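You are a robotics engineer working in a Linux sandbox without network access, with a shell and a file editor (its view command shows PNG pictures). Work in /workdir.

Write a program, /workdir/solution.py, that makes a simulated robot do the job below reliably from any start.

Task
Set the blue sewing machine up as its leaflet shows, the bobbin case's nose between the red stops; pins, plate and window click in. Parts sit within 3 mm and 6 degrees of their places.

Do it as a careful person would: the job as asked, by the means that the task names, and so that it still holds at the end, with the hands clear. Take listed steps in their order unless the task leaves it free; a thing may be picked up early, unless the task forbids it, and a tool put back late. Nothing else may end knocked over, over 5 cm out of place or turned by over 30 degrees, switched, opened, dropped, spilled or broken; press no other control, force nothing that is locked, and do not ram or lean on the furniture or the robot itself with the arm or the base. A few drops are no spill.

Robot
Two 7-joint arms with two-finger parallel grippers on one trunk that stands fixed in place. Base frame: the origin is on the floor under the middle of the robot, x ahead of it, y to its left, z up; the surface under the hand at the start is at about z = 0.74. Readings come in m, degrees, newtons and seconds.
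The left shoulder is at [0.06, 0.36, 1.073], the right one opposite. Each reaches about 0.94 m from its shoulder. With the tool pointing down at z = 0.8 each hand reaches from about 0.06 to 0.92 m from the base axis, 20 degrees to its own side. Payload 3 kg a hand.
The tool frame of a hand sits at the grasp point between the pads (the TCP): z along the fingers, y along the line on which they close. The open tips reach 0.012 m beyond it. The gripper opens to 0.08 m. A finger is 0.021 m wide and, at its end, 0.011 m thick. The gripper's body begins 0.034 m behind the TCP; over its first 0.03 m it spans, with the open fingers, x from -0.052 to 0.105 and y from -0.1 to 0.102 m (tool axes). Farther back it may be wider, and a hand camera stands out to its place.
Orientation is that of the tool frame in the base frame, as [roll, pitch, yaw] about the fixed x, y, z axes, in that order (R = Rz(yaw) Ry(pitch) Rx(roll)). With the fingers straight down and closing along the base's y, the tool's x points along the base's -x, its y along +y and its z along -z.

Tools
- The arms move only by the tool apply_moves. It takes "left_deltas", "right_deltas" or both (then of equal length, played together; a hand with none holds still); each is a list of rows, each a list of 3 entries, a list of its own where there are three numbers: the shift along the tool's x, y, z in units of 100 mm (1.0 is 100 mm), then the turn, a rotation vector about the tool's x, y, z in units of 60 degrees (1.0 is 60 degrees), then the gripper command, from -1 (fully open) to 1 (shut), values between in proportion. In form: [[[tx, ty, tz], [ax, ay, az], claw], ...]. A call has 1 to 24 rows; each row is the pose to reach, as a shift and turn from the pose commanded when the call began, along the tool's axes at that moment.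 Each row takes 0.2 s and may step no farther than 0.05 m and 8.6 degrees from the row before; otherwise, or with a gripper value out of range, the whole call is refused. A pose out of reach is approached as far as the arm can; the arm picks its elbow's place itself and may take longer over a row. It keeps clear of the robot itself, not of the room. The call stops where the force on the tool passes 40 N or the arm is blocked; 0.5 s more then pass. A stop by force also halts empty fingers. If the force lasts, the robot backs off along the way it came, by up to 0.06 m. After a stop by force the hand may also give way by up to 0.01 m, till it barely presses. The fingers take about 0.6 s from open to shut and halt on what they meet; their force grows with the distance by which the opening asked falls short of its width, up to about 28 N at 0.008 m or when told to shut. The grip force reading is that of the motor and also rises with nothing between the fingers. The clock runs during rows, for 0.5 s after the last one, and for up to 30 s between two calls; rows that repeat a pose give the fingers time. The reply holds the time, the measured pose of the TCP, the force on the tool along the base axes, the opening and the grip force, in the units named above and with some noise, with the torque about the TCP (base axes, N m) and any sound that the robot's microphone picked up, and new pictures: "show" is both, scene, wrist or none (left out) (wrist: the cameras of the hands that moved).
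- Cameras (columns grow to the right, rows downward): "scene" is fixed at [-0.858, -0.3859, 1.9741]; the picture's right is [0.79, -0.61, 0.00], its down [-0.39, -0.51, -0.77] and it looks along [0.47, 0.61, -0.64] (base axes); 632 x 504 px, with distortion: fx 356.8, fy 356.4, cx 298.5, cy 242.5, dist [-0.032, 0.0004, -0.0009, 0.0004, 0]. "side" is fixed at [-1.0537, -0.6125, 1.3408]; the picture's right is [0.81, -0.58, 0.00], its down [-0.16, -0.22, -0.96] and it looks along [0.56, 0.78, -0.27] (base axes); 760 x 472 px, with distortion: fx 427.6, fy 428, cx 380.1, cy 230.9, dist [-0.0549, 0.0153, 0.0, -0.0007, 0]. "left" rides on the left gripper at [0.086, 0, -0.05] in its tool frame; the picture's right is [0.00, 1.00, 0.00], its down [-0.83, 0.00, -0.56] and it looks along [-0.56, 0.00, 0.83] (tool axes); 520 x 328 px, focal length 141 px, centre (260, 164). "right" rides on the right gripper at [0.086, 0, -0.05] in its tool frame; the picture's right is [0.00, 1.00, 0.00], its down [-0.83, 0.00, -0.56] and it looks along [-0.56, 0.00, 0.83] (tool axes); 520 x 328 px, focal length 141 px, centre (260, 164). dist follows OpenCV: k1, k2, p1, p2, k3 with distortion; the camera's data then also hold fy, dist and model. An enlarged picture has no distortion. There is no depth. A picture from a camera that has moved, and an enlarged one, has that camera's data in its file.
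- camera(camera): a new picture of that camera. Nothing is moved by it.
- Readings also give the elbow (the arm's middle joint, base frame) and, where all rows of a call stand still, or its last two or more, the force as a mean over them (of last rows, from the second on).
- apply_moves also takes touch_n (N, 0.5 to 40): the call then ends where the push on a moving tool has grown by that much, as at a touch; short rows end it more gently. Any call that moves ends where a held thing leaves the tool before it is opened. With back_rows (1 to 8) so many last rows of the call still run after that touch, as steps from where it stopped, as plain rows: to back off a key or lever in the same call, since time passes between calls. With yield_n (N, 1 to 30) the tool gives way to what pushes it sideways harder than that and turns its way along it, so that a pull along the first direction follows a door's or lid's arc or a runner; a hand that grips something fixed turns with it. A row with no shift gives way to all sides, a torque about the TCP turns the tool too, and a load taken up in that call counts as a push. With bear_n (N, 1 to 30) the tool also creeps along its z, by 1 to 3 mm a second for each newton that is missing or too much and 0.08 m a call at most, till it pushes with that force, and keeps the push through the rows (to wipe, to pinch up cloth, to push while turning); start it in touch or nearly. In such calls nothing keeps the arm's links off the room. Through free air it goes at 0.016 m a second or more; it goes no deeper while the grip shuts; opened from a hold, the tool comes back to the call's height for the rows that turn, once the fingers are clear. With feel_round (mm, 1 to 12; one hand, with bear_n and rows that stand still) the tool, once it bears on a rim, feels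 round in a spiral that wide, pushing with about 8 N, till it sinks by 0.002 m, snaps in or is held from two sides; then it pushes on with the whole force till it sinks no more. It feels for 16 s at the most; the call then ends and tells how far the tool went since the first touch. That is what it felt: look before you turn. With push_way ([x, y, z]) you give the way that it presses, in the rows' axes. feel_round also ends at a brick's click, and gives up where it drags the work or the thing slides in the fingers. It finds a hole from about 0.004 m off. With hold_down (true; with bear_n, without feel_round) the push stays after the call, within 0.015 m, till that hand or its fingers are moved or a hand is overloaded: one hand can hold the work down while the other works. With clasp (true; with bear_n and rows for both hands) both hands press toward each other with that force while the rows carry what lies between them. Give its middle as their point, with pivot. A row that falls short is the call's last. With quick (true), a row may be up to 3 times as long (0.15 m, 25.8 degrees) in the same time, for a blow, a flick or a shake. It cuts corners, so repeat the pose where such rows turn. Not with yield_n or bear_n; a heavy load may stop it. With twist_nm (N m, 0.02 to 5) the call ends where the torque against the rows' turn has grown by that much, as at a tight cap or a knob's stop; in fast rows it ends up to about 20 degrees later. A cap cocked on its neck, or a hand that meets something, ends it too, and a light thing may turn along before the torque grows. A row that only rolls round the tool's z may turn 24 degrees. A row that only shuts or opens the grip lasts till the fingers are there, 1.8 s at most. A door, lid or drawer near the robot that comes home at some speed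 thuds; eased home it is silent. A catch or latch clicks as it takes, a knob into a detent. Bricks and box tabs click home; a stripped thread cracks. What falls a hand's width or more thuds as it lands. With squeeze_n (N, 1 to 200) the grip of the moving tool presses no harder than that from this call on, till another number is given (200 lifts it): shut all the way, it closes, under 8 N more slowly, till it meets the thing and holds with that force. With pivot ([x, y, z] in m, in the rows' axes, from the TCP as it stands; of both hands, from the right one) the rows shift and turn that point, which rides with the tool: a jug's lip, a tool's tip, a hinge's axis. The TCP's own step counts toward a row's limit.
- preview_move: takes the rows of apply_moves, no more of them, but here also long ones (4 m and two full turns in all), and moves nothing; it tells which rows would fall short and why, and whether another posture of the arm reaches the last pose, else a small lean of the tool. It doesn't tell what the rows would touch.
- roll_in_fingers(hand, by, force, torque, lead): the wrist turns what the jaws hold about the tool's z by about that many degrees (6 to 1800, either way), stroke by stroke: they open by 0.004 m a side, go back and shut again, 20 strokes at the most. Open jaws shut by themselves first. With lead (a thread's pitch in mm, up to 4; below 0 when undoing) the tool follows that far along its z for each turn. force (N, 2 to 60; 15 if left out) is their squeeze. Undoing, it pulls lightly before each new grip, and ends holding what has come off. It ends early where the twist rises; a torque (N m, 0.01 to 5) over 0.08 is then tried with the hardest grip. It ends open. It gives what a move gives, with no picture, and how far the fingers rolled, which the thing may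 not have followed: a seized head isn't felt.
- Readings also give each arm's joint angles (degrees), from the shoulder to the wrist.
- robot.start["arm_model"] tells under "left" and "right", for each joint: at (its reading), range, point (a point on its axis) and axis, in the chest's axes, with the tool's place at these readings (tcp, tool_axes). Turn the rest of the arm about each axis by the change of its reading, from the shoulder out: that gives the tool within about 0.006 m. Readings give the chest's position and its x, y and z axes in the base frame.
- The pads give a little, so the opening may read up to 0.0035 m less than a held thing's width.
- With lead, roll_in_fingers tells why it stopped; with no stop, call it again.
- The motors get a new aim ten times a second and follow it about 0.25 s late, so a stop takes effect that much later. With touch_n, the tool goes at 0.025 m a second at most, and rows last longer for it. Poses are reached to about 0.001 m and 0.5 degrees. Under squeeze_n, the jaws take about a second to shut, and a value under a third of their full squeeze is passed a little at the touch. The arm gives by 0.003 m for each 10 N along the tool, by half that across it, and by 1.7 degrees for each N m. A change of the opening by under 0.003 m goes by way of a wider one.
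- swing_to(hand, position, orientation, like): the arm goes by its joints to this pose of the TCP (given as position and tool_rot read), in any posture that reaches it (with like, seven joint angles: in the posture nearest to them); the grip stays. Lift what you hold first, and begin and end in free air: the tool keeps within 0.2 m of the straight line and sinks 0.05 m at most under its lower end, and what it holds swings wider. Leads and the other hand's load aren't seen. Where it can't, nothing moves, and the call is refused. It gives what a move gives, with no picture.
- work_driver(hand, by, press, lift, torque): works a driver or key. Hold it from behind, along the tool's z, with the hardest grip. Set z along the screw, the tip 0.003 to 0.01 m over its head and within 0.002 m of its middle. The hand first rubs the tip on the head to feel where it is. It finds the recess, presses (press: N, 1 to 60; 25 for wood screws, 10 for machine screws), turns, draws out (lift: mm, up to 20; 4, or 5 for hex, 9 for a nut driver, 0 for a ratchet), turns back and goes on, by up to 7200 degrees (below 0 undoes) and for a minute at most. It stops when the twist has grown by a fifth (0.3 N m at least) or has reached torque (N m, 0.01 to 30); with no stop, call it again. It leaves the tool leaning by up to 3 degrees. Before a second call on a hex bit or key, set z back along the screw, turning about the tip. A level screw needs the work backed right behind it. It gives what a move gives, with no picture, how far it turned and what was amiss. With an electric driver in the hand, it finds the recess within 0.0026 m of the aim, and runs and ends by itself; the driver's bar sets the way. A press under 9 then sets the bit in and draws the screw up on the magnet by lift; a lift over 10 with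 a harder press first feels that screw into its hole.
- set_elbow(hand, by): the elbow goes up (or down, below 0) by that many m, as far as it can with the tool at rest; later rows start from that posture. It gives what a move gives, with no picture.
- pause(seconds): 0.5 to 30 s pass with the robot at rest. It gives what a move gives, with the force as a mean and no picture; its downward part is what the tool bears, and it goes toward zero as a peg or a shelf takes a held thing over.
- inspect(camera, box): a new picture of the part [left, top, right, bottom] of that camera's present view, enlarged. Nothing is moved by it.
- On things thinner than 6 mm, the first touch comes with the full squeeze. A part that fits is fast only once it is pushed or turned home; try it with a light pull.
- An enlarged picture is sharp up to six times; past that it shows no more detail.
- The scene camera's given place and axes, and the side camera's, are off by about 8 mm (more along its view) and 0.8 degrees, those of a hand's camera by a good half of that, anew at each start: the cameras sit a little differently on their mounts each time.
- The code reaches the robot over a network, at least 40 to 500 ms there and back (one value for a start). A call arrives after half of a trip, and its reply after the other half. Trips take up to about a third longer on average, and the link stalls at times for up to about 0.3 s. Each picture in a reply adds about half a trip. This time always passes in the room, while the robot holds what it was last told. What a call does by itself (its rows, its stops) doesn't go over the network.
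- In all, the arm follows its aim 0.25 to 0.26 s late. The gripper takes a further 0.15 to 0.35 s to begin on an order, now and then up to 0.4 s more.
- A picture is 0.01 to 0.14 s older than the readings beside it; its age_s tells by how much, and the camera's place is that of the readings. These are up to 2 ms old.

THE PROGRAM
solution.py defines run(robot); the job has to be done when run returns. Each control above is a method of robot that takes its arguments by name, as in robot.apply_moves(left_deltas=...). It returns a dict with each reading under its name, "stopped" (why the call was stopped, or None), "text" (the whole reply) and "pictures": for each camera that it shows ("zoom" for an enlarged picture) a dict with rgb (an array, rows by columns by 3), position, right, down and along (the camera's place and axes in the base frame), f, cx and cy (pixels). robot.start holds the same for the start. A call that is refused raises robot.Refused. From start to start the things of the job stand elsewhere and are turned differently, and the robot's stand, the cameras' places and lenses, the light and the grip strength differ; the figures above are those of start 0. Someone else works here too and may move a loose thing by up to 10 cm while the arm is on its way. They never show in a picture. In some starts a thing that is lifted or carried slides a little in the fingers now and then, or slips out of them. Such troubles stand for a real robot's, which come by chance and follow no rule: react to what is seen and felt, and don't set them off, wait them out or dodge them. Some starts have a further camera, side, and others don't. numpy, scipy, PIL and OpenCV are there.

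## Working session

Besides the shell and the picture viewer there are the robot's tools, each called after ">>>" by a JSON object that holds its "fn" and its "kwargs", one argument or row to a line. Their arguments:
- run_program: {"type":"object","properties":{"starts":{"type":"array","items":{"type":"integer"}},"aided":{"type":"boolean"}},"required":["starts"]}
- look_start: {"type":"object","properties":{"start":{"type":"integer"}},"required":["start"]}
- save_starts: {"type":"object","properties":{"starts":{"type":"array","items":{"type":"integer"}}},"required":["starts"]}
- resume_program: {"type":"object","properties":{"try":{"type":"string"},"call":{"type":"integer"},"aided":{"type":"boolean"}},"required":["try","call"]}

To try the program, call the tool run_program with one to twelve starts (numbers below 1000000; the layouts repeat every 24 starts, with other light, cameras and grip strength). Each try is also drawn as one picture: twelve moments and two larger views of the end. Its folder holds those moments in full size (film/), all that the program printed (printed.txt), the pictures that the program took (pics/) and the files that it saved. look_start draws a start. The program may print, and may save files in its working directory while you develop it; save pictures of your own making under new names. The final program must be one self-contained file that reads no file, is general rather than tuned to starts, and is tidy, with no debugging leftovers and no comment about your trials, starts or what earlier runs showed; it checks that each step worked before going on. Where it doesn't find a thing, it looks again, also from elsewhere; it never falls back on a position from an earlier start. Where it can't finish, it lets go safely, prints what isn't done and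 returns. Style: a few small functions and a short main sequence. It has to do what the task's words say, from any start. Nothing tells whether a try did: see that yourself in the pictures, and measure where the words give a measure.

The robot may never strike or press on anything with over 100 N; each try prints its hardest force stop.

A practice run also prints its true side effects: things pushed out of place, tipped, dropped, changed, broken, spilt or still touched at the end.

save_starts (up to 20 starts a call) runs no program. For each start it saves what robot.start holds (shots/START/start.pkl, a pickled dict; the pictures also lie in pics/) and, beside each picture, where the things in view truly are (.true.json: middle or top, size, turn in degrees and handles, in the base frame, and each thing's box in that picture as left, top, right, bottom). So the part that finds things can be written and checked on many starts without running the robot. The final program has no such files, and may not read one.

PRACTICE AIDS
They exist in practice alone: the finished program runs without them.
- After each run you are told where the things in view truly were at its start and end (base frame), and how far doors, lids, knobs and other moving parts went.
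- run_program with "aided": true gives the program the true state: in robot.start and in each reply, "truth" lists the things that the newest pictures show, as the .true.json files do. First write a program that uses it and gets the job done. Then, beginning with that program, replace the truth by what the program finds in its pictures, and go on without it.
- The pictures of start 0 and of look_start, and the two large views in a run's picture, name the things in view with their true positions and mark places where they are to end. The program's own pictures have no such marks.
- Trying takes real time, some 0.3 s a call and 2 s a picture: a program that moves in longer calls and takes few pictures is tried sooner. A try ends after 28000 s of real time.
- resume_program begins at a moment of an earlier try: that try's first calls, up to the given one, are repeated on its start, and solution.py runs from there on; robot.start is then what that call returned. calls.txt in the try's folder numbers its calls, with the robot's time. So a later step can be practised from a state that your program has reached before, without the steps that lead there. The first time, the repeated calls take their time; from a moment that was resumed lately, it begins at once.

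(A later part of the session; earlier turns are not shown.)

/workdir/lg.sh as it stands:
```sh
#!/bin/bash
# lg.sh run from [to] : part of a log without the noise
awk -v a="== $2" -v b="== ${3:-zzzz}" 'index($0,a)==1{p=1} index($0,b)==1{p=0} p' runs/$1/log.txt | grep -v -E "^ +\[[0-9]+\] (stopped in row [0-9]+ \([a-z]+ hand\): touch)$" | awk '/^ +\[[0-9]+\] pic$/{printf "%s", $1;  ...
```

```bash
cd /workdir && ls runs/065_start176 | grep -v "^p0" | tr '\n' ' '; ./sm.sh 065 | grep -E "^--|cone|!!|spool |FORCE|THUD" | cut -c1-330; grep -l leant runs/065*/log.txt
```

```text
calls.txt ck_attachment.pkl ck_barebobbin.pkl ck_bobbincase.pkl ck_clear.pkl ck_cone.pkl ck_end.pkl ck_hook.pkl ck_leftfelt.pkl ck_leftpin.pkl ck_plate.pkl ck_push.pkl ck_rightfelt.pkl ck_rightpin.pkl ck_spool.pkl ck_spoolholder.pkl ck_window.pkl ck_woundbobbin.pkl film film.png log.txt pics printed.txt solution.py -- 065_start168
spool     386 m(9,-9,0;-0;0.02) !!the spool is not where it should be. s100.] 0.43[126. 271. 14.]L m(-0,0.5,0;0;0.94) m(0.7,-0.4,0;-0;0.91) h(0.9>0.9;0,0,0) L(-0.7,0.1,1.2) m(-0.5,-0.6,0;-0;0.84) 
cone      426 m(0.6,-0.3,0;0;0.93) h(0.6>0.8;0.1,-0.3,0.2) PUT m(-2.4,1.3,0;0;0.93) h(0.8>0.8;0,0,0) L(-0.5,0.5,0.6) m(-0.5,0.1,0;-0;0.97) 
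-- 065_start171
spool     391 m(-0,0.7,0;0;0.94) h(0.7>0.7;0,0,0) L(-0.1,-0.4,0.3) m(-0.5,-0.2,0;0;0.83) 
cone      413 m(-1.7,-0.7,0;0;0.96) h(0.7>0.8;0.6,-0.1,0.5) PUT m(-0,-1.1,0;0;0.97) h(0.8>0.8;0,0,0) L(0.2,-0.2,0.6) m(-0.5,-0.5,0;0;0.94) 
-- 065_start173
hook       66 m(-0.1,-0.1,0;0;0.91) !!the hook slipped out of the fingers. m(-5.6,1.8,0;-0;0.46) s6.] 0.62[-81. 190. 6.] m(0.3,-0.2,0;0;0.91) m(0,-0.2,0;0;0.87) h(0.8>0.8;0,0,0) PUT m(-1,1.1,0;-0;0.93) !!the hook slipped out of the fingers. s6.] 0.67[-76. 253. 6.] m(-0.7,-0,0;0;0.94) m(0.2,0.1,0;0;0.91) h(0.2>0.6;0.6,0.2,0.5) L(
left pin  364 m(-0.9,0.6,0;0;0.88) h(0.6>0.6;0,0,0) THUD !!the left pin slipped out of the fingers. s0.40[ 22. 428. 20.] m(0.1,0.3,0;0;0.87) s0.91[ 20. 354. 20.] m(0.1,0.4,0;0;0.91) s0.50[ 29. 165. 65.] m(0.6,0.2,0;0;0.92) m(-0,-0,0;0;0.93) h(0.4>0.6;-1.1,1.1,1.6) L(-0.1,0,5.9) SNAP L(-1.3,0.6,2.7) 
left felt 443 m(-0,0.3,0;-0;0.91) h(0>0.9;3.1,-3.2,1.1) PUT m(1.1,-0.8,0;0;0.99) h(0.7>0.7;0,0,0) !!the left felt slipped out of the fingers. m(0.6,0.4,0;-0;0.89) m(0.1,0.6,0;-0;0.91) 
ight felt 492 m(-0.4,0.1,0;0;0.93) h(0>0.2;-1.8,-6.4,-1.9) L(1.1,0.2,71.5) L(1.4,-1.7,65.3) L(2,-6.8,34) m(9,9,9;9;0) !!the right felt is not where it should be. m(2.7,-14.1,0;-0;0.07) sspot right felt s0.87[ 55. -96. 242.] m(1.9,-0.2,-4;0;0.92) m(0.6,0.2,0;-0;0.98) h(0.8>0.8;0,0,0) L(1.1,1,32.9) L(-0.9,0.1,33.2) m(-0.4,0.3,-0.7
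spool     562 m(0.2,-0.3,0;-0;0.99) h(0.9>0.9;0,0,0) L(0.1,0.7,0) m(-0.2,0.1,0;-0;0.88) 
cone      585 m(-0.2,-0.3,0;0;0.99) h(0.9>0.9;0,0,0) L(-0.8,-0.1,0.5) m(-0.5,0.3,0;-0;0.95) 
-- 065_start175
left pin  263 m(-0.8,1,0;0;0.85) h(0.6>0.6;0,0,0) THUD !!the left pin slipped out of the fingers. s0.92[ 24. 385. 15.] m(0.8,-0.2,-5.3;0;0.84) s0.89[ 18. 315. 15.] m(0.2,-0.3,-5.3;0;0.83) s47.] 0.50[-13. 210. 47.] m(0.6,1.1,0;0;0.82) !!neither hand can get at the left pin. s0.41[ 20. 389. 15.] m(-0,0.3,0;0;0.88) s0.89[ 18. 316. 
spool     539 m(1.1,0.2,0;-0;0.99) h(0.8>0.9;0.4,-0,-0.4) L(0.2,0.3,-0.1) m(-0.1,0,0;-0;0.84) 
cone      561 m(-0.8,0.2,0;-0;0.91) h(0.9>0.9;0,0,0) L(-0.9,-0.7,0.6) m(0.8,0.8,0;-0;0.95) 
-- 065_start176
spool     419 m(0.2,0.2,0;0;0.99) h(0.2>0.8;-0.1,0.5,-4.1) L(-0.6,0.1,0.4) m(-0.5,-0.2,0;-0;0.88) 
cone      442 m(-0.4,0.3,0;0;0.91) h(0.5>0.8;1.2,0.1,-0.6) L(0.1,-0.2,0.3) m(-1.3,-1,0;-0;0.95) 
re bobbin 464 m(-9,5,0;0;0.03) !!the bare bobbin is not where it should be. s10.]L 0.46[-45. 484. 10.]L m(0.8,-0,0;0;0.84) m(-0.1,0.1,0;0;0.88) h(0.6>0.6;0,0,0) PUT m(-0,0.6,0;-0;0.88) h(0.3>0.3;0,0,0) L(-0.6,0.4,0.3) P(-0.1) 
-- 065_start177
spool     361 m(0.2,-0.2,0;0;0.99) h(0.8>0.8;0.6,0.1,0.1) L(-0.6,-0.1,0.1) m(-0.9,-0.4,0;-0;0.85) 
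cone      383 m(0.2,0.1,0;0;0.95) h(0.2>0.5;0.9,1,0.6) PUT m(-0.3,2.5,0;0;0.91) h(0.9>0.9;0,0,0) L(-0.4,0.8,0.2) m(0.1,0.6,0;-0;0.96) 
```

>>> {"fn": "run_program", "kwargs": {
  "starts": [178,179,180,181,182,183,184,187,188,190,191]
}}

```text
start 178: the program ran to its end; ended at 1149 s after 590 calls; force stops 0; side effects: none; picture: runs/066_start178/film.png
truly, at the start (base frame, m): rotary hook middle [0.63, 0.395, 0.746], turned 60.0 degrees; bobbin case middle [0.612, 0.065, 0.746], turned 84.0 degrees; wound bobbin middle [0.627, 0.118, 0.746], turned 71.0 degrees; bare bobbin middle [0.642, 0.248, 0.746], turned -30.0 degrees; flat-bed attachment middle [0.804, 0.403, 0.766], turned 87.0 degrees; spool felt middle [0.728, 0.26, 0.755], turned -90.0 degrees; spool felt middle [0.728, 0.19, 0.755], turned -90.0 degrees; sewing cone middle [0.646, 0.466, 0.788], turned -165.0 degrees; thread spool middle [0.567, 0.141, 0.768], turned -77.0 degrees; spool holder middle [0.55, 0.349, 0.746], turned -154.0 degrees; hook plate middle [0.727, 0.395, 0.755], turned -90.0 degrees; bobbin window middle [0.727, 0.315, 0.758], turned -90.0 degrees; spool pin middle [0.842, 0.187, 0.793], turned -97.0 degrees; spool pin middle [0.835, 0.132, 0.793], turned -97.0 degrees; blue sewing machine middle [0.708, -0.15, 0.869], turned -90.0 degrees; blue sewing machine stitch dial middle [0.715, -0.262, 0.875], turned to 0.0 degrees (shut 0.0, open 240.0)
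truly, at the end (base frame, m): rotary hook middle [0.69, -0.046, 0.793], turned 30.0 degrees; bobbin case middle [0.696, -0.045, 0.797], turned -89.0 degrees; wound bobbin middle [0.69, -0.044, 0.8], turned -114.0 degrees; bare bobbin middle [0.747, -0.278, 0.989], turned 22.0 degrees; flat-bed attachment middle [0.636, -0.075, 0.786], turned 90.0 degrees; spool felt middle [0.761, -0.13, 0.982], turned -164.0 degrees; spool felt middle [0.761, -0.21, 0.982], turned -150.0 degrees; sewing cone middle [0.761, -0.131, 1.032], turned -150.0 degrees; thread spool middle [0.76, -0.21, 1.012], turned -32.0 degrees; spool holder middle [0.76, -0.209, 1.046], turned -112.0 degrees; hook plate middle [0.69, -0.045, 0.81], turned 90.0 degrees; bobbin window middle [0.69, -0.045, 0.815], turned -88.0 degrees; spool pin middle [0.76, -0.21, 1.01], turned 120.0 degrees; spool pin middle [0.76, -0.13, 1.009], turned 142.0 degrees; blue sewing machine handwheel middle [0.758, -0.324, 0.925], turned to 0.0 degrees (shut 0.0, open 360.0); blue sewing machine stitch dial middle [0.715, -0.262, 0.875], turned to 0.0 degrees (shut 0.0, open 240.0)
truly, parts that move: blue sewing machine stitch dial turns from 0 (shut) to 240 (open) degrees: 0 at the start, 0 to 0 on the way, 0 at the end; blue sewing machine handwheel turns from 0 (shut) to 360 (open) degrees: 0 at the start, 0 to 0 on the way, 0 at the end

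start 179: the program ran to its end; ended at 1052 s after 569 calls; force stops 0; side effects: none; picture: runs/066_start179/film.png
truly, at the start (base frame, m): rotary hook middle [0.552, 0.338, 0.746], turned -15.0 degrees; bobbin case middle [0.621, 0.063, 0.746], turned 38.0 degrees; wound bobbin middle [0.591, 0.164, 0.746], turned 86.0 degrees; bare bobbin middle [0.525, 0.199, 0.746], turned -99.0 degrees; flat-bed attachment middle [0.799, 0.358, 0.766], turned -96.0 degrees; spool felt middle [0.697, 0.224, 0.755], turned -81.0 degrees; spool felt middle [0.708, 0.155, 0.755], turned -81.0 degrees; sewing cone middle [0.82, 0.222, 0.788], turned -109.0 degrees; thread spool middle [0.733, 0.069, 0.768], turned 2.0 degrees; spool holder middle [0.545, 0.112, 0.746], turned 17.0 degrees; hook plate middle [0.676, 0.358, 0.755], turned -81.0 degrees; bobbin window middle [0.689, 0.279, 0.758], turned -81.0 degrees; spool pin middle [0.818, 0.144, 0.793], turned -99.0 degrees; spool pin middle [0.809, 0.09, 0.793], turned -99.0 degrees; blue sewing machine stitch dial middle [0.665, -0.312, 0.875], turned to 0.0 degrees (shut 0.0, open 240.0); blue sewing machine handwheel middle [0.708, -0.374, 0.925], turned to 0.0 degrees (shut 0.0, open 360.0)
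truly, at the end (base frame, m): rotary hook middle [0.64, -0.095, 0.793], turned -60.0 degrees; bobbin case middle [0.646, -0.095, 0.797], turned -89.0 degrees; wound bobbin middle [0.642, -0.095, 0.8], turned 85.0 degrees; bare bobbin middle [0.697, -0.328, 0.989], turned 22.0 degrees; flat-bed attachment middle [0.585, -0.125, 0.786], turned -90.0 degrees; spool felt middle [0.71, -0.26, 0.982], turned 85.0 degrees; spool felt middle [0.71, -0.18, 0.982], turned 54.0 degrees; sewing cone middle [0.709, -0.181, 1.032], turned -79.0 degrees; thread spool middle [0.71, -0.261, 1.012], turned 31.0 degrees; spool holder middle [0.711, -0.262, 1.046], turned -140.0 degrees; hook plate middle [0.64, -0.095, 0.81], turned -90.0 degrees; bobbin window middle [0.64, -0.095, 0.815], turned -90.0 degrees; spool pin middle [0.71, -0.261, 1.01], turned 75.0 degrees; spool pin middle [0.71, -0.18, 1.009], turned 134.0 degrees; blue sewing machine handwheel middle [0.708, -0.374, 0.925], turned to -0.0 degrees (shut 0.0, open 360.0); blue sewing machine stitch dial middle [0.665, -0.312, 0.875], turned to -0.0 degrees (shut 0.0, open 240.0)
truly, parts that move: blue sewing machine stitch dial turns from 0 (shut) to 240 (open) degrees: 0 at the start, 0 to 0 on the way, -0 at the end; blue sewing machine handwheel turns from 0 (shut) to 360 (open) degrees: 0 at the start, 0 to 0 on the way, -0 at the end

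start 180: the program ran to its end; ended at 1039 s after 506 calls; force stops 0; side effects: none; picture: runs/066_start180/film.png
truly, at the start (base frame, m): rotary hook middle [0.615, 0.059, 0.746], turned 81.0 degrees; bobbin case middle [0.76, 0.032, 0.746], turned -90.0 degrees; wound bobbin middle [0.645, 0.207, 0.746], turned -124.0 degrees; bare bobbin middle [0.622, 0.288, 0.746], turned -91.0 degrees; flat-bed attachment middle [0.854, 0.296, 0.766], turned 108.0 degrees; spool felt middle [0.745, 0.184, 0.755], turned -91.0 degrees; spool felt middle [0.744, 0.114, 0.755], turned -91.0 degrees; sewing cone middle [0.637, 0.406, 0.788], turned 50.0 degrees; thread spool middle [0.857, -0.095, 0.768], turned 92.0 degrees; spool holder middle [0.58, 0.147, 0.746], turned 147.0 degrees; hook plate middle [0.746, 0.319, 0.755], turned -91.0 degrees; bobbin window middle [0.745, 0.239, 0.758], turned -91.0 degrees; spool pin middle [0.862, 0.144, 0.793], turned -101.0 degrees; spool pin middle [0.852, 0.09, 0.793], turned -101.0 degrees; blue sewing machine stitch dial middle [0.715, -0.312, 0.875], turned to 0.0 degrees (shut 0.0, open 240.0); blue sewing machine handwheel middle [0.758, -0.374, 0.925], turned to 0.0 degrees (shut 0.0, open 360.0)
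truly, at the end (base frame, m): rotary hook middle [0.69, -0.095, 0.793], turned 80.0 degrees; bobbin case middle [0.696, -0.096, 0.797], turned -90.0 degrees; wound bobbin middle [0.69, -0.096, 0.8], turned -123.0 degrees; bare bobbin middle [0.622, 0.288, 0.746], turned -91.0 degrees; flat-bed attachment middle [0.635, -0.125, 0.786], turned 90.0 degrees; spool felt middle [0.76, -0.26, 0.983], turned 75.0 degrees; spool felt middle [0.76, -0.18, 0.982], turned 134.0 degrees; sewing cone middle [0.636, 0.009, 0.788], turned 131.0 degrees; thread spool middle [0.825, -0.039, 0.768], turned 96.0 degrees; spool holder middle [0.58, 0.147, 0.746], turned 147.0 degrees; hook plate middle [0.69, -0.095, 0.81], turned -90.0 degrees; bobbin window middle [0.69, -0.095, 0.815], turned -90.0 degrees; spool pin middle [0.76, -0.26, 1.011], turned 106.0 degrees; spool pin middle [0.76, -0.18, 1.009], turned 120.0 degrees; spool pin block middle [0.857, 0.117, 0.751], turned -101.0 degrees; blue sewing machine middle [0.708, -0.199, 0.869], turned -90.0 degrees
truly, parts that move: blue sewing machine stitch dial turns from 0 (shut) to 240 (open) degrees: 0 at the start, 0 to 0 on the way, 0 at the end; blue sewing machine handwheel turns from 0 (shut) to 360 (open) degrees: 0 at the start, 0 to 0 on the way, -0 at the end
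Stopped: the left hand was stopped: stopped in row 1 (left hand): the force on the tool changed by as much as was asked; the commanded pose now lies on the row's line, as far along as the tool got. Not fitted: spool, cone, bare bobbin, spool holder.
The left hand stays where it is: the left hand was stopped: stopped in row 1 (left hand): the force on the tool changed by as much as was asked; the commanded pose now lies on the row's line, as far along as the tool got.

start 181: the program ran to its end; ended at 1101 s after 537 calls; force stops 0; side effects: none; picture: runs/066_start181/film.png
truly, at the start (base frame, m): rotary hook middle [0.59, -0.017, 0.746], turned -153.0 degrees; bobbin case middle [0.557, 0.095, 0.746], turned 12.0 degrees; wound bobbin middle [0.614, 0.2, 0.746], turned -70.0 degrees; bare bobbin middle [0.582, 0.289, 0.746], turned -177.0 degrees; flat-bed attachment middle [0.803, 0.251, 0.766], turned -88.0 degrees; spool felt middle [0.691, 0.08, 0.755], turned -96.0 degrees; spool felt middle [0.684, 0.011, 0.755], turned -96.0 degrees; sewing cone middle [0.516, 0.221, 0.788], turned -39.0 degrees; thread spool middle [0.526, -0.025, 0.768], turned -88.0 degrees; spool holder middle [0.498, 0.132, 0.746], turned -63.0 degrees; hook plate middle [0.704, 0.215, 0.755], turned -96.0 degrees; bobbin window middle [0.696, 0.135, 0.758], turned -96.0 degrees; spool pin middle [0.8, 0.047, 0.793], turned -86.0 degrees; spool pin middle [0.804, -0.008, 0.793], turned -86.0 degrees; blue sewing machine stitch dial middle [0.665, -0.362, 0.875], turned to 0.0 degrees (shut 0.0, open 240.0); blue sewing machine middle [0.658, -0.25, 0.869], turned -90.0 degrees
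truly, at the end (base frame, m): rotary hook middle [0.639, -0.145, 0.793], turned -44.0 degrees; bobbin case middle [0.645, -0.146, 0.797], turned -91.0 degrees; wound bobbin middle [0.64, -0.145, 0.8], turned 64.0 degrees; bare bobbin middle [0.697, -0.378, 0.989], turned -131.0 degrees; flat-bed attachment middle [0.585, -0.175, 0.786], turned -90.0 degrees; spool felt middle [0.709, -0.23, 0.982], turned -140.0 degrees; spool felt middle [0.71, -0.31, 0.982], turned -6.0 degrees; sewing cone middle [0.709, -0.231, 1.032], turned -99.0 degrees; thread spool middle [0.71, -0.311, 1.012], turned 31.0 degrees; spool holder middle [0.711, -0.31, 1.046], turned 119.0 degrees; hook plate middle [0.64, -0.145, 0.81], turned -90.0 degrees; bobbin window middle [0.64, -0.145, 0.815], turned 89.0 degrees; spool pin middle [0.71, -0.31, 1.01], turned 60.0 degrees; blue sewing machine handwheel middle [0.708, -0.424, 0.925], turned to -0.0 degrees (shut 0.0, open 360.0); blue sewing machine stitch dial middle [0.665, -0.362, 0.875], turned to 0.0 degrees (shut 0.0, open 240.0); blue sewing machine middle [0.658, -0.25, 0.869], turned -90.0 degrees
truly, parts that move: blue sewing machine stitch dial turns from 0 (shut) to 240 (open) degrees: 0 at the start, 0 to 0 on the way, 0 at the end; blue sewing machine handwheel turns from 0 (shut) to 360 (open) degrees: 0 at the start, 0 to 0 on the way, -0 at the end

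start 182: the program ran to its end; ended at 1057 s after 517 calls; force stops 0; side effects: none; picture: runs/066_start182/film.png
truly, at the start (base frame, m): rotary hook middle [0.737, -0.026, 0.746], turned -128.0 degrees; bobbin case middle [0.635, 0.047, 0.746], turned -93.0 degrees; wound bobbin middle [0.564, 0.065, 0.746], turned -81.0 degrees; bare bobbin middle [0.68, 0.254, 0.746], turned 4.0 degrees; flat-bed attachment middle [0.857, 0.265, 0.766], turned -80.0 degrees; spool felt middle [0.751, 0.138, 0.755], turned -92.0 degrees; spool felt middle [0.748, 0.069, 0.755], turned -92.0 degrees; sewing cone middle [0.649, 0.343, 0.788], turned 11.0 degrees; thread spool middle [0.848, 0.135, 0.768], turned 87.0 degrees; spool holder middle [0.579, 0.135, 0.746], turned -27.0 degrees; hook plate middle [0.757, 0.273, 0.755], turned -92.0 degrees; bobbin window middle [0.753, 0.193, 0.758], turned -92.0 degrees; spool pin middle [0.895, 0.022, 0.793], turned -102.0 degrees; spool pin middle [0.883, -0.031, 0.793], turned -102.0 degrees; blue sewing machine stitch dial middle [0.715, -0.362, 0.875], turned to 0.0 degrees (shut 0.0, open 240.0); blue sewing machine handwheel middle [0.758, -0.424, 0.925], turned to 0.0 degrees (shut 0.0, open 360.0)
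truly, at the end (base frame, m): rotary hook middle [0.689, -0.145, 0.793], turned -53.0 degrees; bobbin case middle [0.694, -0.146, 0.797], turned -91.0 degrees; wound bobbin middle [0.689, -0.145, 0.8], turned -80.0 degrees; bare bobbin middle [0.747, -0.378, 0.989], turned 90.0 degrees; flat-bed attachment middle [0.635, -0.175, 0.786], turned 89.0 degrees; spool felt middle [0.76, -0.31, 0.982], turned 133.0 degrees; spool felt middle [0.76, -0.231, 0.982], turned 147.0 degrees; sewing cone middle [0.761, -0.231, 1.032], turned 41.0 degrees; thread spool middle [0.759, -0.309, 1.012], turned 86.0 degrees; spool holder middle [0.759, -0.31, 1.047], turned 20.0 degrees; hook plate middle [0.69, -0.145, 0.81], turned -90.0 degrees; bobbin window middle [0.69, -0.145, 0.815], turned -90.0 degrees; spool pin middle [0.76, -0.31, 1.01], turned 76.0 degrees; spool pin middle [0.76, -0.23, 1.009], turned 115.0 degrees; blue sewing machine handwheel middle [0.758, -0.424, 0.925], turned to 0.0 degrees (shut 0.0, open 360.0); blue sewing machine stitch dial middle [0.715, -0.362, 0.875], turned to 0.0 degrees (shut 0.0, open 240.0)
truly, parts that move: blue sewing machine stitch dial turns from 0 (shut) to 240 (open) degrees: 0 at the start, 0 to 0 on the way, 0 at the end; blue sewing machine handwheel turns from 0 (shut) to 360 (open) degrees: 0 at the start, 0 to 0 on the way, 0 at the end

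start 183: the program ran to its end; ended at 921 s after 493 calls; force stops 0; side effects: none; picture: runs/066_start183/film.png
truly, at the start (base frame, m): rotary hook middle [0.587, -0.086, 0.746], turned 120.0 degrees; bobbin case middle [0.565, 0.033, 0.746], turned -20.0 degrees; wound bobbin middle [0.602, 0.135, 0.746], turned -105.0 degrees; bare bobbin middle [0.512, 0.21, 0.746], turned -83.0 degrees; flat-bed attachment middle [0.8, 0.156, 0.766], turned 85.0 degrees; spool felt middle [0.693, 0.107, 0.755], turned -97.0 degrees; spool felt middle [0.684, 0.038, 0.755], turned -97.0 degrees; sewing cone middle [0.589, 0.258, 0.788], turned -76.0 degrees; thread spool middle [0.735, -0.067, 0.768], turned -29.0 degrees; spool holder middle [0.521, 0.1, 0.746], turned 155.0 degrees; hook plate middle [0.71, 0.241, 0.755], turned -97.0 degrees; bobbin window middle [0.7, 0.162, 0.758], turned -97.0 degrees; spool pin middle [0.821, 0.036, 0.793], turned -94.0 degrees; spool pin middle [0.817, -0.018, 0.793], turned -94.0 degrees; blue sewing machine middle [0.658, -0.3, 0.869], turned -90.0 degrees; blue sewing machine stitch dial middle [0.665, -0.412, 0.875], turned to 0.0 degrees (shut 0.0, open 240.0)
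truly, at the end (base frame, m): rotary hook middle [0.64, -0.194, 0.793], turned -135.0 degrees; bobbin case middle [0.646, -0.195, 0.797], turned -90.0 degrees; wound bobbin middle [0.64, -0.196, 0.8], turned -134.0 degrees; bare bobbin middle [0.697, -0.428, 0.989], turned 21.0 degrees; flat-bed attachment middle [0.586, -0.225, 0.786], turned 90.0 degrees; spool felt middle [0.71, -0.36, 0.982], turned 83.0 degrees; spool felt middle [0.71, -0.28, 0.982], turned -157.0 degrees; sewing cone middle [0.708, -0.279, 1.032], turned -165.0 degrees; thread spool middle [0.71, -0.36, 1.012], turned 121.0 degrees; spool holder middle [0.71, -0.361, 1.046], turned 97.0 degrees; hook plate middle [0.64, -0.195, 0.81], turned -90.0 degrees; bobbin window middle [0.64, -0.195, 0.815], turned -90.0 degrees; spool pin middle [0.71, -0.36, 1.01], turned 121.0 degrees; spool pin middle [0.71, -0.28, 1.009], turned 105.0 degrees; blue sewing machine handwheel middle [0.708, -0.474, 0.925], turned to 0.0 degrees (shut 0.0, open 360.0); blue sewing machine stitch dial middle [0.665, -0.412, 0.875], turned to 0.0 degrees (shut 0.0, open 240.0)
truly, parts that move: blue sewing machine stitch dial turns from 0 (shut) to 240 (open) degrees: 0 at the start, 0 to 0 on the way, 0 at the end; blue sewing machine handwheel turns from 0 (shut) to 360 (open) degrees: 0 at the start, 0 to 0 on the way, 0 at the end

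start 184: the program ran to its end; ended at 1316 s after 623 calls; force stops 0; side effects: none; picture: runs/066_start184/film.png
truly, at the start (base frame, m): rotary hook middle [0.51, 0.028, 0.746], turned -134.0 degrees; bobbin case middle [0.58, 0.054, 0.746], turned -51.0 degrees; wound bobbin middle [0.522, 0.096, 0.746], turned 66.0 degrees; bare bobbin middle [0.568, 0.273, 0.746], turned -128.0 degrees; flat-bed attachment middle [0.802, 0.201, 0.766], turned -89.0 degrees; spool felt middle [0.696, 0.148, 0.755], turned -90.0 degrees; spool felt middle [0.695, 0.078, 0.755], turned -90.0 degrees; sewing cone middle [0.597, -0.035, 0.788], turned 21.0 degrees; thread spool middle [0.819, -0.09, 0.768], turned -120.0 degrees; spool holder middle [0.617, 0.181, 0.746], turned -40.0 degrees; hook plate middle [0.696, 0.283, 0.755], turned -90.0 degrees; bobbin window middle [0.696, 0.203, 0.758], turned -90.0 degrees; spool pin middle [0.792, 0.04, 0.793], turned -92.0 degrees; spool pin middle [0.791, -0.015, 0.793], turned -92.0 degrees; blue sewing machine middle [0.658, -0.25, 0.869], turned -90.0 degrees; blue sewing machine stitch dial middle [0.665, -0.362, 0.875], turned to 0.0 degrees (shut 0.0, open 240.0)
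truly, at the end (base frame, m): rotary hook middle [0.641, -0.145, 0.793], turned -1.0 degrees; bobbin case middle [0.645, -0.145, 0.797], turned -89.0 degrees; wound bobbin middle [0.639, -0.145, 0.8], turned -99.0 degrees; bare bobbin middle [0.697, -0.378, 0.989], turned -65.0 degrees; flat-bed attachment middle [0.586, -0.175, 0.786], turned -90.0 degrees; spool felt middle [0.71, -0.23, 0.982], turned 45.0 degrees; spool felt middle [0.71, -0.311, 0.982], turned -88.0 degrees; sewing cone middle [0.709, -0.231, 1.032], turned 112.0 degrees; thread spool middle [0.71, -0.31, 1.012], turned -80.0 degrees; spool holder middle [0.71, -0.311, 1.046], turned -24.0 degrees; hook plate middle [0.64, -0.145, 0.81], turned -90.0 degrees; bobbin window middle [0.64, -0.145, 0.815], turned -90.0 degrees; spool pin middle [0.71, -0.31, 1.01], turned -86.0 degrees; spool pin middle [0.71, -0.23, 1.009], turned 135.0 degrees; blue sewing machine handwheel middle [0.708, -0.424, 0.925], turned to -0.0 degrees (shut 0.0, open 360.0); blue sewing machine stitch dial middle [0.665, -0.362, 0.875], turned to 0.0 degrees (shut 0.0, open 240.0)
truly, parts that move: blue sewing machine stitch dial turns from 0 (shut) to 240 (open) degrees: 0 at the start, 0 to 0 on the way, 0 at the end; blue sewing machine handwheel turns from 0 (shut) to 360 (open) degrees: 0 at the start, 0 to 0 on the way, -0 at the end

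start 187: the program ran to its end; ended at 1004 s after 475 calls; force stops 0; side effects: none; picture: runs/066_start187/film.png
truly, at the start (base frame, m): rotary hook middle [0.607, -0.006, 0.746], turned -30.0 degrees; bobbin case middle [0.619, 0.07, 0.746], turned -148.0 degrees; wound bobbin middle [0.621, 0.133, 0.746], turned -166.0 degrees; bare bobbin middle [0.58, 0.223, 0.746], turned -83.0 degrees; flat-bed attachment middle [0.786, 0.194, 0.766], turned 93.0 degrees; spool felt middle [0.697, 0.044, 0.755], turned -90.0 degrees; spool felt middle [0.697, -0.026, 0.755], turned -90.0 degrees; sewing cone middle [0.524, 0.14, 0.788], turned 28.0 degrees; thread spool middle [0.532, -0.051, 0.768], turned -84.0 degrees; spool holder middle [0.598, -0.093, 0.746], turned 171.0 degrees; hook plate middle [0.697, 0.179, 0.755], turned -90.0 degrees; bobbin window middle [0.697, 0.099, 0.758], turned -90.0 degrees; spool pin middle [0.777, 0.003, 0.793], turned -70.0 degrees; spool pin middle [0.796, -0.049, 0.793], turned -70.0 degrees; blue sewing machine stitch dial middle [0.665, -0.412, 0.875], turned to 0.0 degrees (shut 0.0, open 240.0); blue sewing machine middle [0.658, -0.3, 0.869], turned -90.0 degrees
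truly, at the end (base frame, m): rotary hook middle [0.639, -0.195, 0.793], turned 59.0 degrees; bobbin case middle [0.643, -0.195, 0.797], turned -91.0 degrees; wound bobbin middle [0.637, -0.194, 0.8], turned 21.0 degrees; bare bobbin middle [0.697, -0.428, 0.989], turned 7.0 degrees; flat-bed attachment middle [0.585, -0.225, 0.786], turned 90.0 degrees; spool felt middle [0.71, -0.28, 0.982], turned -135.0 degrees; spool felt middle [0.71, -0.36, 0.982], turned -105.0 degrees; sewing cone middle [0.71, -0.28, 1.032], turned -2.0 degrees; thread spool middle [0.71, -0.36, 1.012], turned 157.0 degrees; spool holder middle [0.71, -0.36, 1.046], turned 37.0 degrees; hook plate middle [0.64, -0.195, 0.81], turned -90.0 degrees; bobbin window middle [0.64, -0.195, 0.815], turned -90.0 degrees; spool pin middle [0.71, -0.36, 1.01], turned 165.0 degrees; spool pin middle [0.71, -0.28, 1.009], turned 135.0 degrees; blue sewing machine handwheel middle [0.708, -0.474, 0.925], turned to -0.0 degrees (shut 0.0, open 360.0); blue sewing machine stitch dial middle [0.665, -0.412, 0.875], turned to 0.0 degrees (shut 0.0, open 240.0)
truly, parts that move: blue sewing machine stitch dial turns from 0 (shut) to 240 (open) degrees: 0 at the start, 0 to 0 on the way, 0 at the end; blue sewing machine handwheel turns from 0 (shut) to 360 (open) degrees: 0 at the start, 0 to 0 on the way, -0 at the end

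start 188: the program ran to its end; ended at 935 s after 508 calls; force stops 0; side effects: none; picture: runs/066_start188/film.png
truly, at the start (base frame, m): rotary hook middle [0.53, 0.25, 0.746], turned -45.0 degrees; bobbin case middle [0.596, 0.156, 0.746], turned -47.0 degrees; wound bobbin middle [0.542, 0.184, 0.746], turned -101.0 degrees; bare bobbin middle [0.616, 0.269, 0.746], turned -126.0 degrees; flat-bed attachment middle [0.799, 0.312, 0.766], turned -103.0 degrees; spool felt middle [0.701, 0.208, 0.755], turned -85.0 degrees; spool felt middle [0.707, 0.138, 0.755], turned -85.0 degrees; sewing cone middle [0.597, 0.361, 0.788], turned 34.0 degrees; thread spool middle [0.585, 0.07, 0.768], turned 146.0 degrees; spool holder middle [0.662, 0.05, 0.746], turned 161.0 degrees; hook plate middle [0.69, 0.342, 0.755], turned -85.0 degrees; bobbin window middle [0.696, 0.263, 0.758], turned -85.0 degrees; spool pin middle [0.788, 0.127, 0.793], turned -92.0 degrees; spool pin middle [0.786, 0.072, 0.793], turned -92.0 degrees; blue sewing machine stitch dial middle [0.665, -0.312, 0.875], turned to 0.0 degrees (shut 0.0, open 240.0); blue sewing machine middle [0.658, -0.2, 0.869], turned -90.0 degrees
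truly, at the end (base frame, m): rotary hook middle [0.639, -0.095, 0.793], turned -75.0 degrees; bobbin case middle [0.645, -0.095, 0.797], turned -90.0 degrees; wound bobbin middle [0.64, -0.096, 0.8], turned 4.0 degrees; bare bobbin middle [0.697, -0.328, 0.989], turned -80.0 degrees; flat-bed attachment middle [0.586, -0.125, 0.786], turned -90.0 degrees; spool felt middle [0.71, -0.26, 0.982], turned -87.0 degrees; spool felt middle [0.71, -0.181, 0.982], turned 47.0 degrees; sewing cone middle [0.711, -0.181, 1.032], turned -106.0 degrees; thread spool middle [0.71, -0.26, 1.012], turned -143.0 degrees; spool holder middle [0.71, -0.261, 1.046], turned -37.0 degrees; hook plate middle [0.64, -0.095, 0.81], turned 90.0 degrees; bobbin window middle [0.64, -0.095, 0.815], turned -90.0 degrees; spool pin middle [0.71, -0.261, 1.01], turned 150.0 degrees; blue sewing machine handwheel middle [0.708, -0.374, 0.925], turned to 0.0 degrees (shut 0.0, open 360.0); blue sewing machine stitch dial middle [0.665, -0.312, 0.875], turned to 0.0 degrees (shut 0.0, open 240.0); blue sewing machine middle [0.658, -0.2, 0.869], turned -90.0 degrees
truly, parts that move: blue sewing machine stitch dial turns from 0 (shut) to 240 (open) degrees: 0 at the start, 0 to 0 on the way, 0 at the end; blue sewing machine handwheel turns from 0 (shut) to 360 (open) degrees: 0 at the start, 0 to 0 on the way, 0 at the end

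start 190: the program crashed; ended at 652 s after 355 calls; force stops 1, the hardest at 41 N; side effects: none; picture: runs/066_start190/film.png
truly, at the start (base frame, m): rotary hook middle [0.57, 0.393, 0.746], turned -80.0 degrees; bobbin case middle [0.609, 0.071, 0.746], turned -160.0 degrees; wound bobbin middle [0.564, 0.22, 0.746], turned -106.0 degrees; bare bobbin middle [0.616, 0.26, 0.746], turned -82.0 degrees; flat-bed attachment middle [0.844, 0.293, 0.766], turned -83.0 degrees; spool felt middle [0.744, 0.149, 0.755], turned -93.0 degrees; spool felt middle [0.74, 0.079, 0.755], turned -93.0 degrees; sewing cone middle [0.662, 0.388, 0.788], turned -160.0 degrees; thread spool middle [0.549, -0.013, 0.768], turned -69.0 degrees; spool holder middle [0.653, 0.173, 0.746], turned -87.0 degrees; hook plate middle [0.752, 0.284, 0.755], turned -93.0 degrees; bobbin window middle [0.747, 0.204, 0.758], turned -93.0 degrees; spool pin middle [0.866, 0.097, 0.793], turned -106.0 degrees; spool pin middle [0.851, 0.044, 0.793], turned -106.0 degrees; blue sewing machine middle [0.708, -0.2, 0.869], turned -90.0 degrees; blue sewing machine stitch dial middle [0.715, -0.312, 0.875], turned to 0.0 degrees (shut 0.0, open 240.0)
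truly, at the end (base frame, m): rotary hook middle [0.685, -0.094, 0.793], turned -121.0 degrees; bobbin case middle [0.69, -0.093, 0.797], turned -92.0 degrees; wound bobbin middle [0.684, -0.093, 0.8], turned -144.0 degrees; bare bobbin middle [0.616, 0.26, 0.746], turned -82.0 degrees; flat-bed attachment middle [0.844, 0.293, 0.766], turned -83.0 degrees; spool felt middle [0.744, 0.149, 0.755], turned -93.0 degrees; spool felt middle [0.74, 0.079, 0.755], turned -93.0 degrees; sewing cone middle [0.662, 0.388, 0.788], turned -160.0 degrees; thread spool middle [0.549, -0.013, 0.768], turned -69.0 degrees; spool holder middle [0.653, 0.173, 0.746], turned -87.0 degrees; hook plate middle [0.686, -0.091, 0.808], turned -89.0 degrees; bobbin window middle [0.747, 0.204, 0.758], turned -93.0 degrees; spool pin middle [0.866, 0.097, 0.793], turned -106.0 degrees; spool pin middle [0.851, 0.044, 0.793], turned -106.0 degrees; blue sewing machine handwheel middle [0.758, -0.372, 0.925], turned to -0.0 degrees (shut 0.0, open 360.0); blue sewing machine stitch dial middle [0.714, -0.311, 0.875], turned to 0.0 degrees (shut 0.0, open 240.0)
truly, parts that move: blue sewing machine stitch dial turns from 0 (shut) to 240 (open) degrees: 0 at the start, 0 to 0 on the way, 0 at the end; blue sewing machine handwheel turns from 0 (shut) to 360 (open) degrees: 0 at the start, 0 to 0 on the way, -0 at the end
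Traceback (most recent call last):
  File "solution.py", line 1725, in carry_out
    bring(arm, part, step, seat)
    ~~~~~^^^^^^^^^^^^^^^^^^^^^^^
  File "solution.py", line 1648, in bring
    fetch(arm, part, hold, ways_in(arm, part, step, seat, hold))
    ~~~~~^^^^^^^^^^^^^^^^^^^^^^^^^^^^^^^^^^^^^^^^^^^^^^^^^^^^^^^
  File "solution.py", line 1381, in fetch
    drag_out(arm, thing, hold)
    ~~~~~~~~^^^^^^^^^^^^^^^^^^
  File "solution.py", line 1365, in drag_out
    return find_again(arm, thing)
  File "solution.py", line 1078, in find_again
    raise Trouble(f"the {thing.name} was not found")
<run_path>.Trouble: the plate was not found

During handling of the above exception, another exception occurred:

Traceback (most recent call last):
  File "solution.py", line 1812, in run
    _run(Spy(robot)); dump('end')
    ~~~~^^^^^^^^^^^^
  File "solution.py", line 1748, in run
    carry_out(arms[step.side], parts[step.name], step, seat_of(step, parts))
    ~~~~~~~~~^^^^^^^^^^^^^^^^^^^^^^^^^^^^^^^^^^^^^^^^^^^^^^^^^^^^^^^^^^^^^^^
  File "solution.py", line 1807, in carry_out
    dump(part.name); _carry_out(arm, part, *a)
                     ~~~~~~~~~~^^^^^^^^^^^^^^^
  File "solution.py", line 1729, in carry_out
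    recover(arm, trouble, part)
    ~~~~~~~^^^^^^^^^^^^^^^^^^^^
  File "solution.py", line 1706, in recover
    find_again(arm, thing)
    ~~~~~~~~~~^^^^^^^^^^^^
  File "solution.py", line 1067, in find_again
    was_at_seat = thing.seat is not None and norm((last - thing.seat)[:2, 3]) < 40
                                                   ~~~~~^~~~~~~~~~~~
TypeError: unsupported operand type(s) for -: 'NoneType' and 'float'

start 191: the program ran to its end; ended at 1167 s after 573 calls; force stops 0; side effects: none; picture: runs/066_start191/film.png
truly, at the start (base frame, m): rotary hook middle [0.627, 0.26, 0.746], turned 48.0 degrees; bobbin case middle [0.63, 0.019, 0.746], turned -77.0 degrees; wound bobbin middle [0.612, 0.194, 0.746], turned -73.0 degrees; bare bobbin middle [0.661, 0.197, 0.746], turned -102.0 degrees; flat-bed attachment middle [0.904, 0.323, 0.766], turned -115.0 degrees; spool felt middle [0.783, 0.211, 0.755], turned -83.0 degrees; spool felt middle [0.791, 0.141, 0.755], turned -83.0 degrees; sewing cone middle [0.612, 0.408, 0.788], turned 168.0 degrees; thread spool middle [0.662, 0.149, 0.768], turned 79.0 degrees; spool holder middle [0.718, 0.022, 0.746], turned -125.0 degrees; hook plate middle [0.766, 0.345, 0.755], turned -83.0 degrees; bobbin window middle [0.776, 0.266, 0.758], turned -83.0 degrees; spool pin middle [0.905, 0.123, 0.793], turned -118.0 degrees; spool pin middle [0.88, 0.074, 0.793], turned -118.0 degrees; small parts board middle [0.777, 0.256, 0.746], turned -83.0 degrees; blue sewing machine stitch dial middle [0.765, -0.312, 0.875], turned to 0.0 degrees (shut 0.0, open 240.0)
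truly, at the end (base frame, m): rotary hook middle [0.741, -0.095, 0.793], turned 173.0 degrees; bobbin case middle [0.746, -0.095, 0.797], turned -90.0 degrees; wound bobbin middle [0.741, -0.096, 0.8], turned -58.0 degrees; bare bobbin middle [0.797, -0.328, 0.989], turned -24.0 degrees; flat-bed attachment middle [0.685, -0.125, 0.786], turned 90.0 degrees; spool felt middle [0.81, -0.261, 0.982], turned -173.0 degrees; spool felt middle [0.81, -0.18, 0.982], turned -173.0 degrees; sewing cone middle [0.81, -0.18, 1.032], turned -132.0 degrees; thread spool middle [0.81, -0.26, 1.012], turned 93.0 degrees; spool holder middle [0.81, -0.26, 1.046], turned -79.0 degrees; hook plate middle [0.74, -0.095, 0.81], turned -90.0 degrees; bobbin window middle [0.74, -0.095, 0.815], turned -88.0 degrees; spool pin middle [0.81, -0.18, 1.01], turned 82.0 degrees; spool pin middle [0.81, -0.26, 1.01], turned 66.0 degrees; blue sewing machine handwheel middle [0.808, -0.374, 0.925], turned to 0.0 degrees (shut 0.0, open 360.0); blue sewing machine stitch dial middle [0.765, -0.312, 0.875], turned to 0.0 degrees (shut 0.0, open 240.0)
truly, parts that move: blue sewing machine stitch dial turns from 0 (shut) to 240 (open) degrees: 0 at the start, 0 to 0 on the way, 0 at the end; blue sewing machine handwheel turns from 0 (shut) to 360 (open) degrees: 0 at the start, 0 to 0 on the way, 0 at the end
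```

```bash
cd /workdir && W=190 ./lg.sh 066_start190 plate end | head -90; echo ------; W=190 ./lg.sh 066_start180 push "right pin" | head -50;  W=190 ./lg.sh 066_start180 spool end | head -50
```

```text
== plate: call 138, clock 226, cpu 40
  left way (180, 27, (0, -28, 0)) 4.3 (0, 27, (0, -28, 0)) 12
[142]  measure plate [ 0.47 -0.74  0.  ] -0.2 0.96
  width 25.7
[151]  held 22.3 agree 0.15 0.15 shift 0 [0. 0. 0.] [-0.  0. -0.]
  lowered [-0.6   1.03  7.3 ]
   [154] the left tool went since the first touch: [0.0001, 0.0011, -0.0006] / stopped in row 3 (left hand): it sank and bears again, or is held from two sides
  lowered [0.1  1.93 4.8 ]
  pressed [0.12 0.34 1.94] 0 [0.07 0.   0.04]
  pressed [ 0.12 -0.46  1.94] 0 [ 0.05  0.   -0.01]
  pressed [0.32 0.24 1.24] 0 [0.12 0.01 0.02]
  pressed [ 0.42 -0.56  0.24] 0 [0.34 0.05 0.01]
Trying again: the plate is not home.
[181]  measure plate [-0.29  3.51  0.  ] 0.2 0.65
Trying again: neither hand can get at the plate.
[186]  measure plate [-0.56  3.33  0.  ] -0.4 0.65
  pressed [-0.08  2.74  1.84] 0 [0.06 0.05 0.03]
  pressed [0.12 0.34 1.54] 0 [ 0.09  0.06 -0.02]
  pressed [0.02 0.14 0.34] 0 [0.31 0.06 0.  ]
  pressed [ 0.02 -0.26  0.64] 0 [0.32 0.07 0.05]
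Trying again: the plate is not home.
[212]  measure plate [-0.59  3.68  0.  ] 0.2 0.63
  drag left [-80.   0.   0.] (15, 35, (0, 0, 0)) 5.12 9.6
   [218] stopped in row 12 (left hand): the force on the tool passed its limit at 41 N (the readings are from after the stop)
   at [661.9 -90.7 826.9] [-179.4, 36.1, -164.9] F [2.3, -1.0, 1.3] T [-0.01, -0.06, -0.03] J [50.7, 48.8, -13.8, 89.5, -43.5, 28.9, 94.4] E [0.2589, 0.1472, 1.2213]
[224]spot plate 0.79[  4. 110.  21.] 0.52[-154.  204.    2.]
[227]  measure plate [ 6. -2.  0.] -6.0 0.01
[232]  measure plate [ -4.19 -10.     0.  ] -8.6 0.23
[237]spot plate 0.57[-143.  205.    2.]
[242]  measure plate [1.13 8.89 0.  ] -0.6 0.16
[247]spot plate
[250]spot plate 0.51[-150.  212.    2.]
[255]  measure plate [-7.19  6.8   0.  ] 0.1 0.16
[258]spot plate 0.50[-2. 84. 21.]
[263]  measure plate [-10.   9.   0.] 6.0 0.0
[266]spot plate
[269]spot plate 0.42[-80. -36.  74.]
[272]spot plate
[277]spot plate
[280]spot plate
[285]spot plate 0.58[228. 250.   2.] 0.48[227. 236.   2.]
[290]  measure plate [-8.75  4.97  0.  ] -1.2 0.1
[295]spot plate
[300]spot plate
[303]spot plate
[308]spot plate
[311]spot plate
[316]spot plate
[319]spot plate
[322]  measure plate [ 2.26 -9.61 13.  ] -6.0 0.03
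[327]  measure plate [ 6.18  3.29 -9.04] -0.1 0.31
[330]  measure plate [-2.53  2.62  0.  ] 0.2 0.35
[335]  measure plate [-12.96  -5.33   0.  ] -6.2 0.27
[340]  measure plate [ -3.86 -11.22   0.  ] -6.0 0.14
[343]  measure plate [3.28 5.01 0.  ] 0.1 0.32
[348]  measure plate [-13.56  11.93   7.  ] -6.0 0.26
[353]  measure plate [ 0.12 -0.57  0.  ] -0.0 0.33
Trying again: the plate was not found.
------
== push: call 241, clock 405, cpu 72
  left way (0, 0, (0, 0, 0)) 12.0 (0, 0, (0, 0, 0)) 12.0
[244]  measure cone [-0.91 -1.01  0.  ] 0.0 0.95
  width 26.7
[253]  held 26.7 agree 0.63 0.82 shift 0 [ 0.12  0.81 -0.04] [ 0.    0.46 -0.  ]
  put down [-0.06 -0.03  0.06]
  right way (90, -15, (0, 0, 0)) 12.0 (0, -15, (0, 0, 0)) 12
[262]  measure cone [0.61 0.59 0.  ] -0.0 0.94
  width 26.2
[269]  held 26.2 agree 0.83 0.83 shift 0 [0. 0. 0.] [-0. -0. -0.]
  shove 4.45 [169.    -6.99  -1.82  34.51]
  shove 3.13 [175.55 -14.37  -1.29  37.59]
[276]  measure spool [ 2.38 -0.45  0.  ] 0.0 0.91
  shove 3.58 [175.11 -12.92  -1.92  36.49]
  shove 1.51 [179.28 -22.55  -2.24  45.12]
[281]  measure spool [-0.05 -1.87  0.  ] 0.0 0.88
  shove 1.73 [184.39 -22.54   5.52  43.83]
  shove -2.08 [179.23 -27.74   5.74  49.81]
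  shove 0.25 [177.9  -26.85   5.4   49.38]
  shove 1.11 [179.57 -25.84   5.39  48.97]
   [285] the right wrist leant on something, up to 4 N
[286]  measure spool [-1.09 -1.16  0.  ] 0.0 0.88
  shove 1.42 [179.1  -24.79   5.7   45.78]
  shove -3.41 [182.28 -27.96   6.34  49.  ]
  shove -0.88 [179.77 -27.56   5.97  49.66]
  shove 0.39 [178.2  -27.34   5.72  49.98]
[297]  held 25.6 agree 0.85 0.85 shift 0 [0. 0. 0.] [-0.  0. -0.]
  put down [0.06 0.1  0.1 ]
== spool: call 468, clock 945, cpu 301
  left way (272, np.float64(45.24120516090791), (np.float64(1.0107489602031412), np.float64(0.5712856721959785), np.float64(0.0))) 0.6 (272, np.float64(45.24120516090791), (np.float64(1.0107
[473]  measure spool [0.36 0.2  0.  ] 0.0 0.97
Trying again: the fingers met something above the spool.
[483]spot spool 0.93[118. 162.  28.] 0.89[120. 161.  28.] 0.41[110. 149.  14.]L
[486]  measure spool [-0.2   0.24  0.  ] 0.0 0.86
  left way (270, np.float64(43.67982839557997), (np.float64(0.9421863746505255), np.float64(0.5666381516397063), np.float64(0.0))) 1.4 (270, np.float64(43.67982839557997), (np.float64(0.9421
[491]  measure spool [-0.62 -0.61  0.  ] 0.0 0.97
Trying again: the left hand was stopped: stopped in row 4 (left hand): the force on the tool changed by as much as was asked; the commanded pose now lies on the row's line, as far along as t
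Stopped: the left hand was stopped: stopped in row 1 (left hand): the force on the tool changed by as much as was asked; the commanded pose now lies on the row's line, as far along as the to
The left hand stays where it is: the left hand was stopped: stopped in row 1 (left hand): the force on the tool changed by as much as was asked; the commanded pose now lies on the row's line
```

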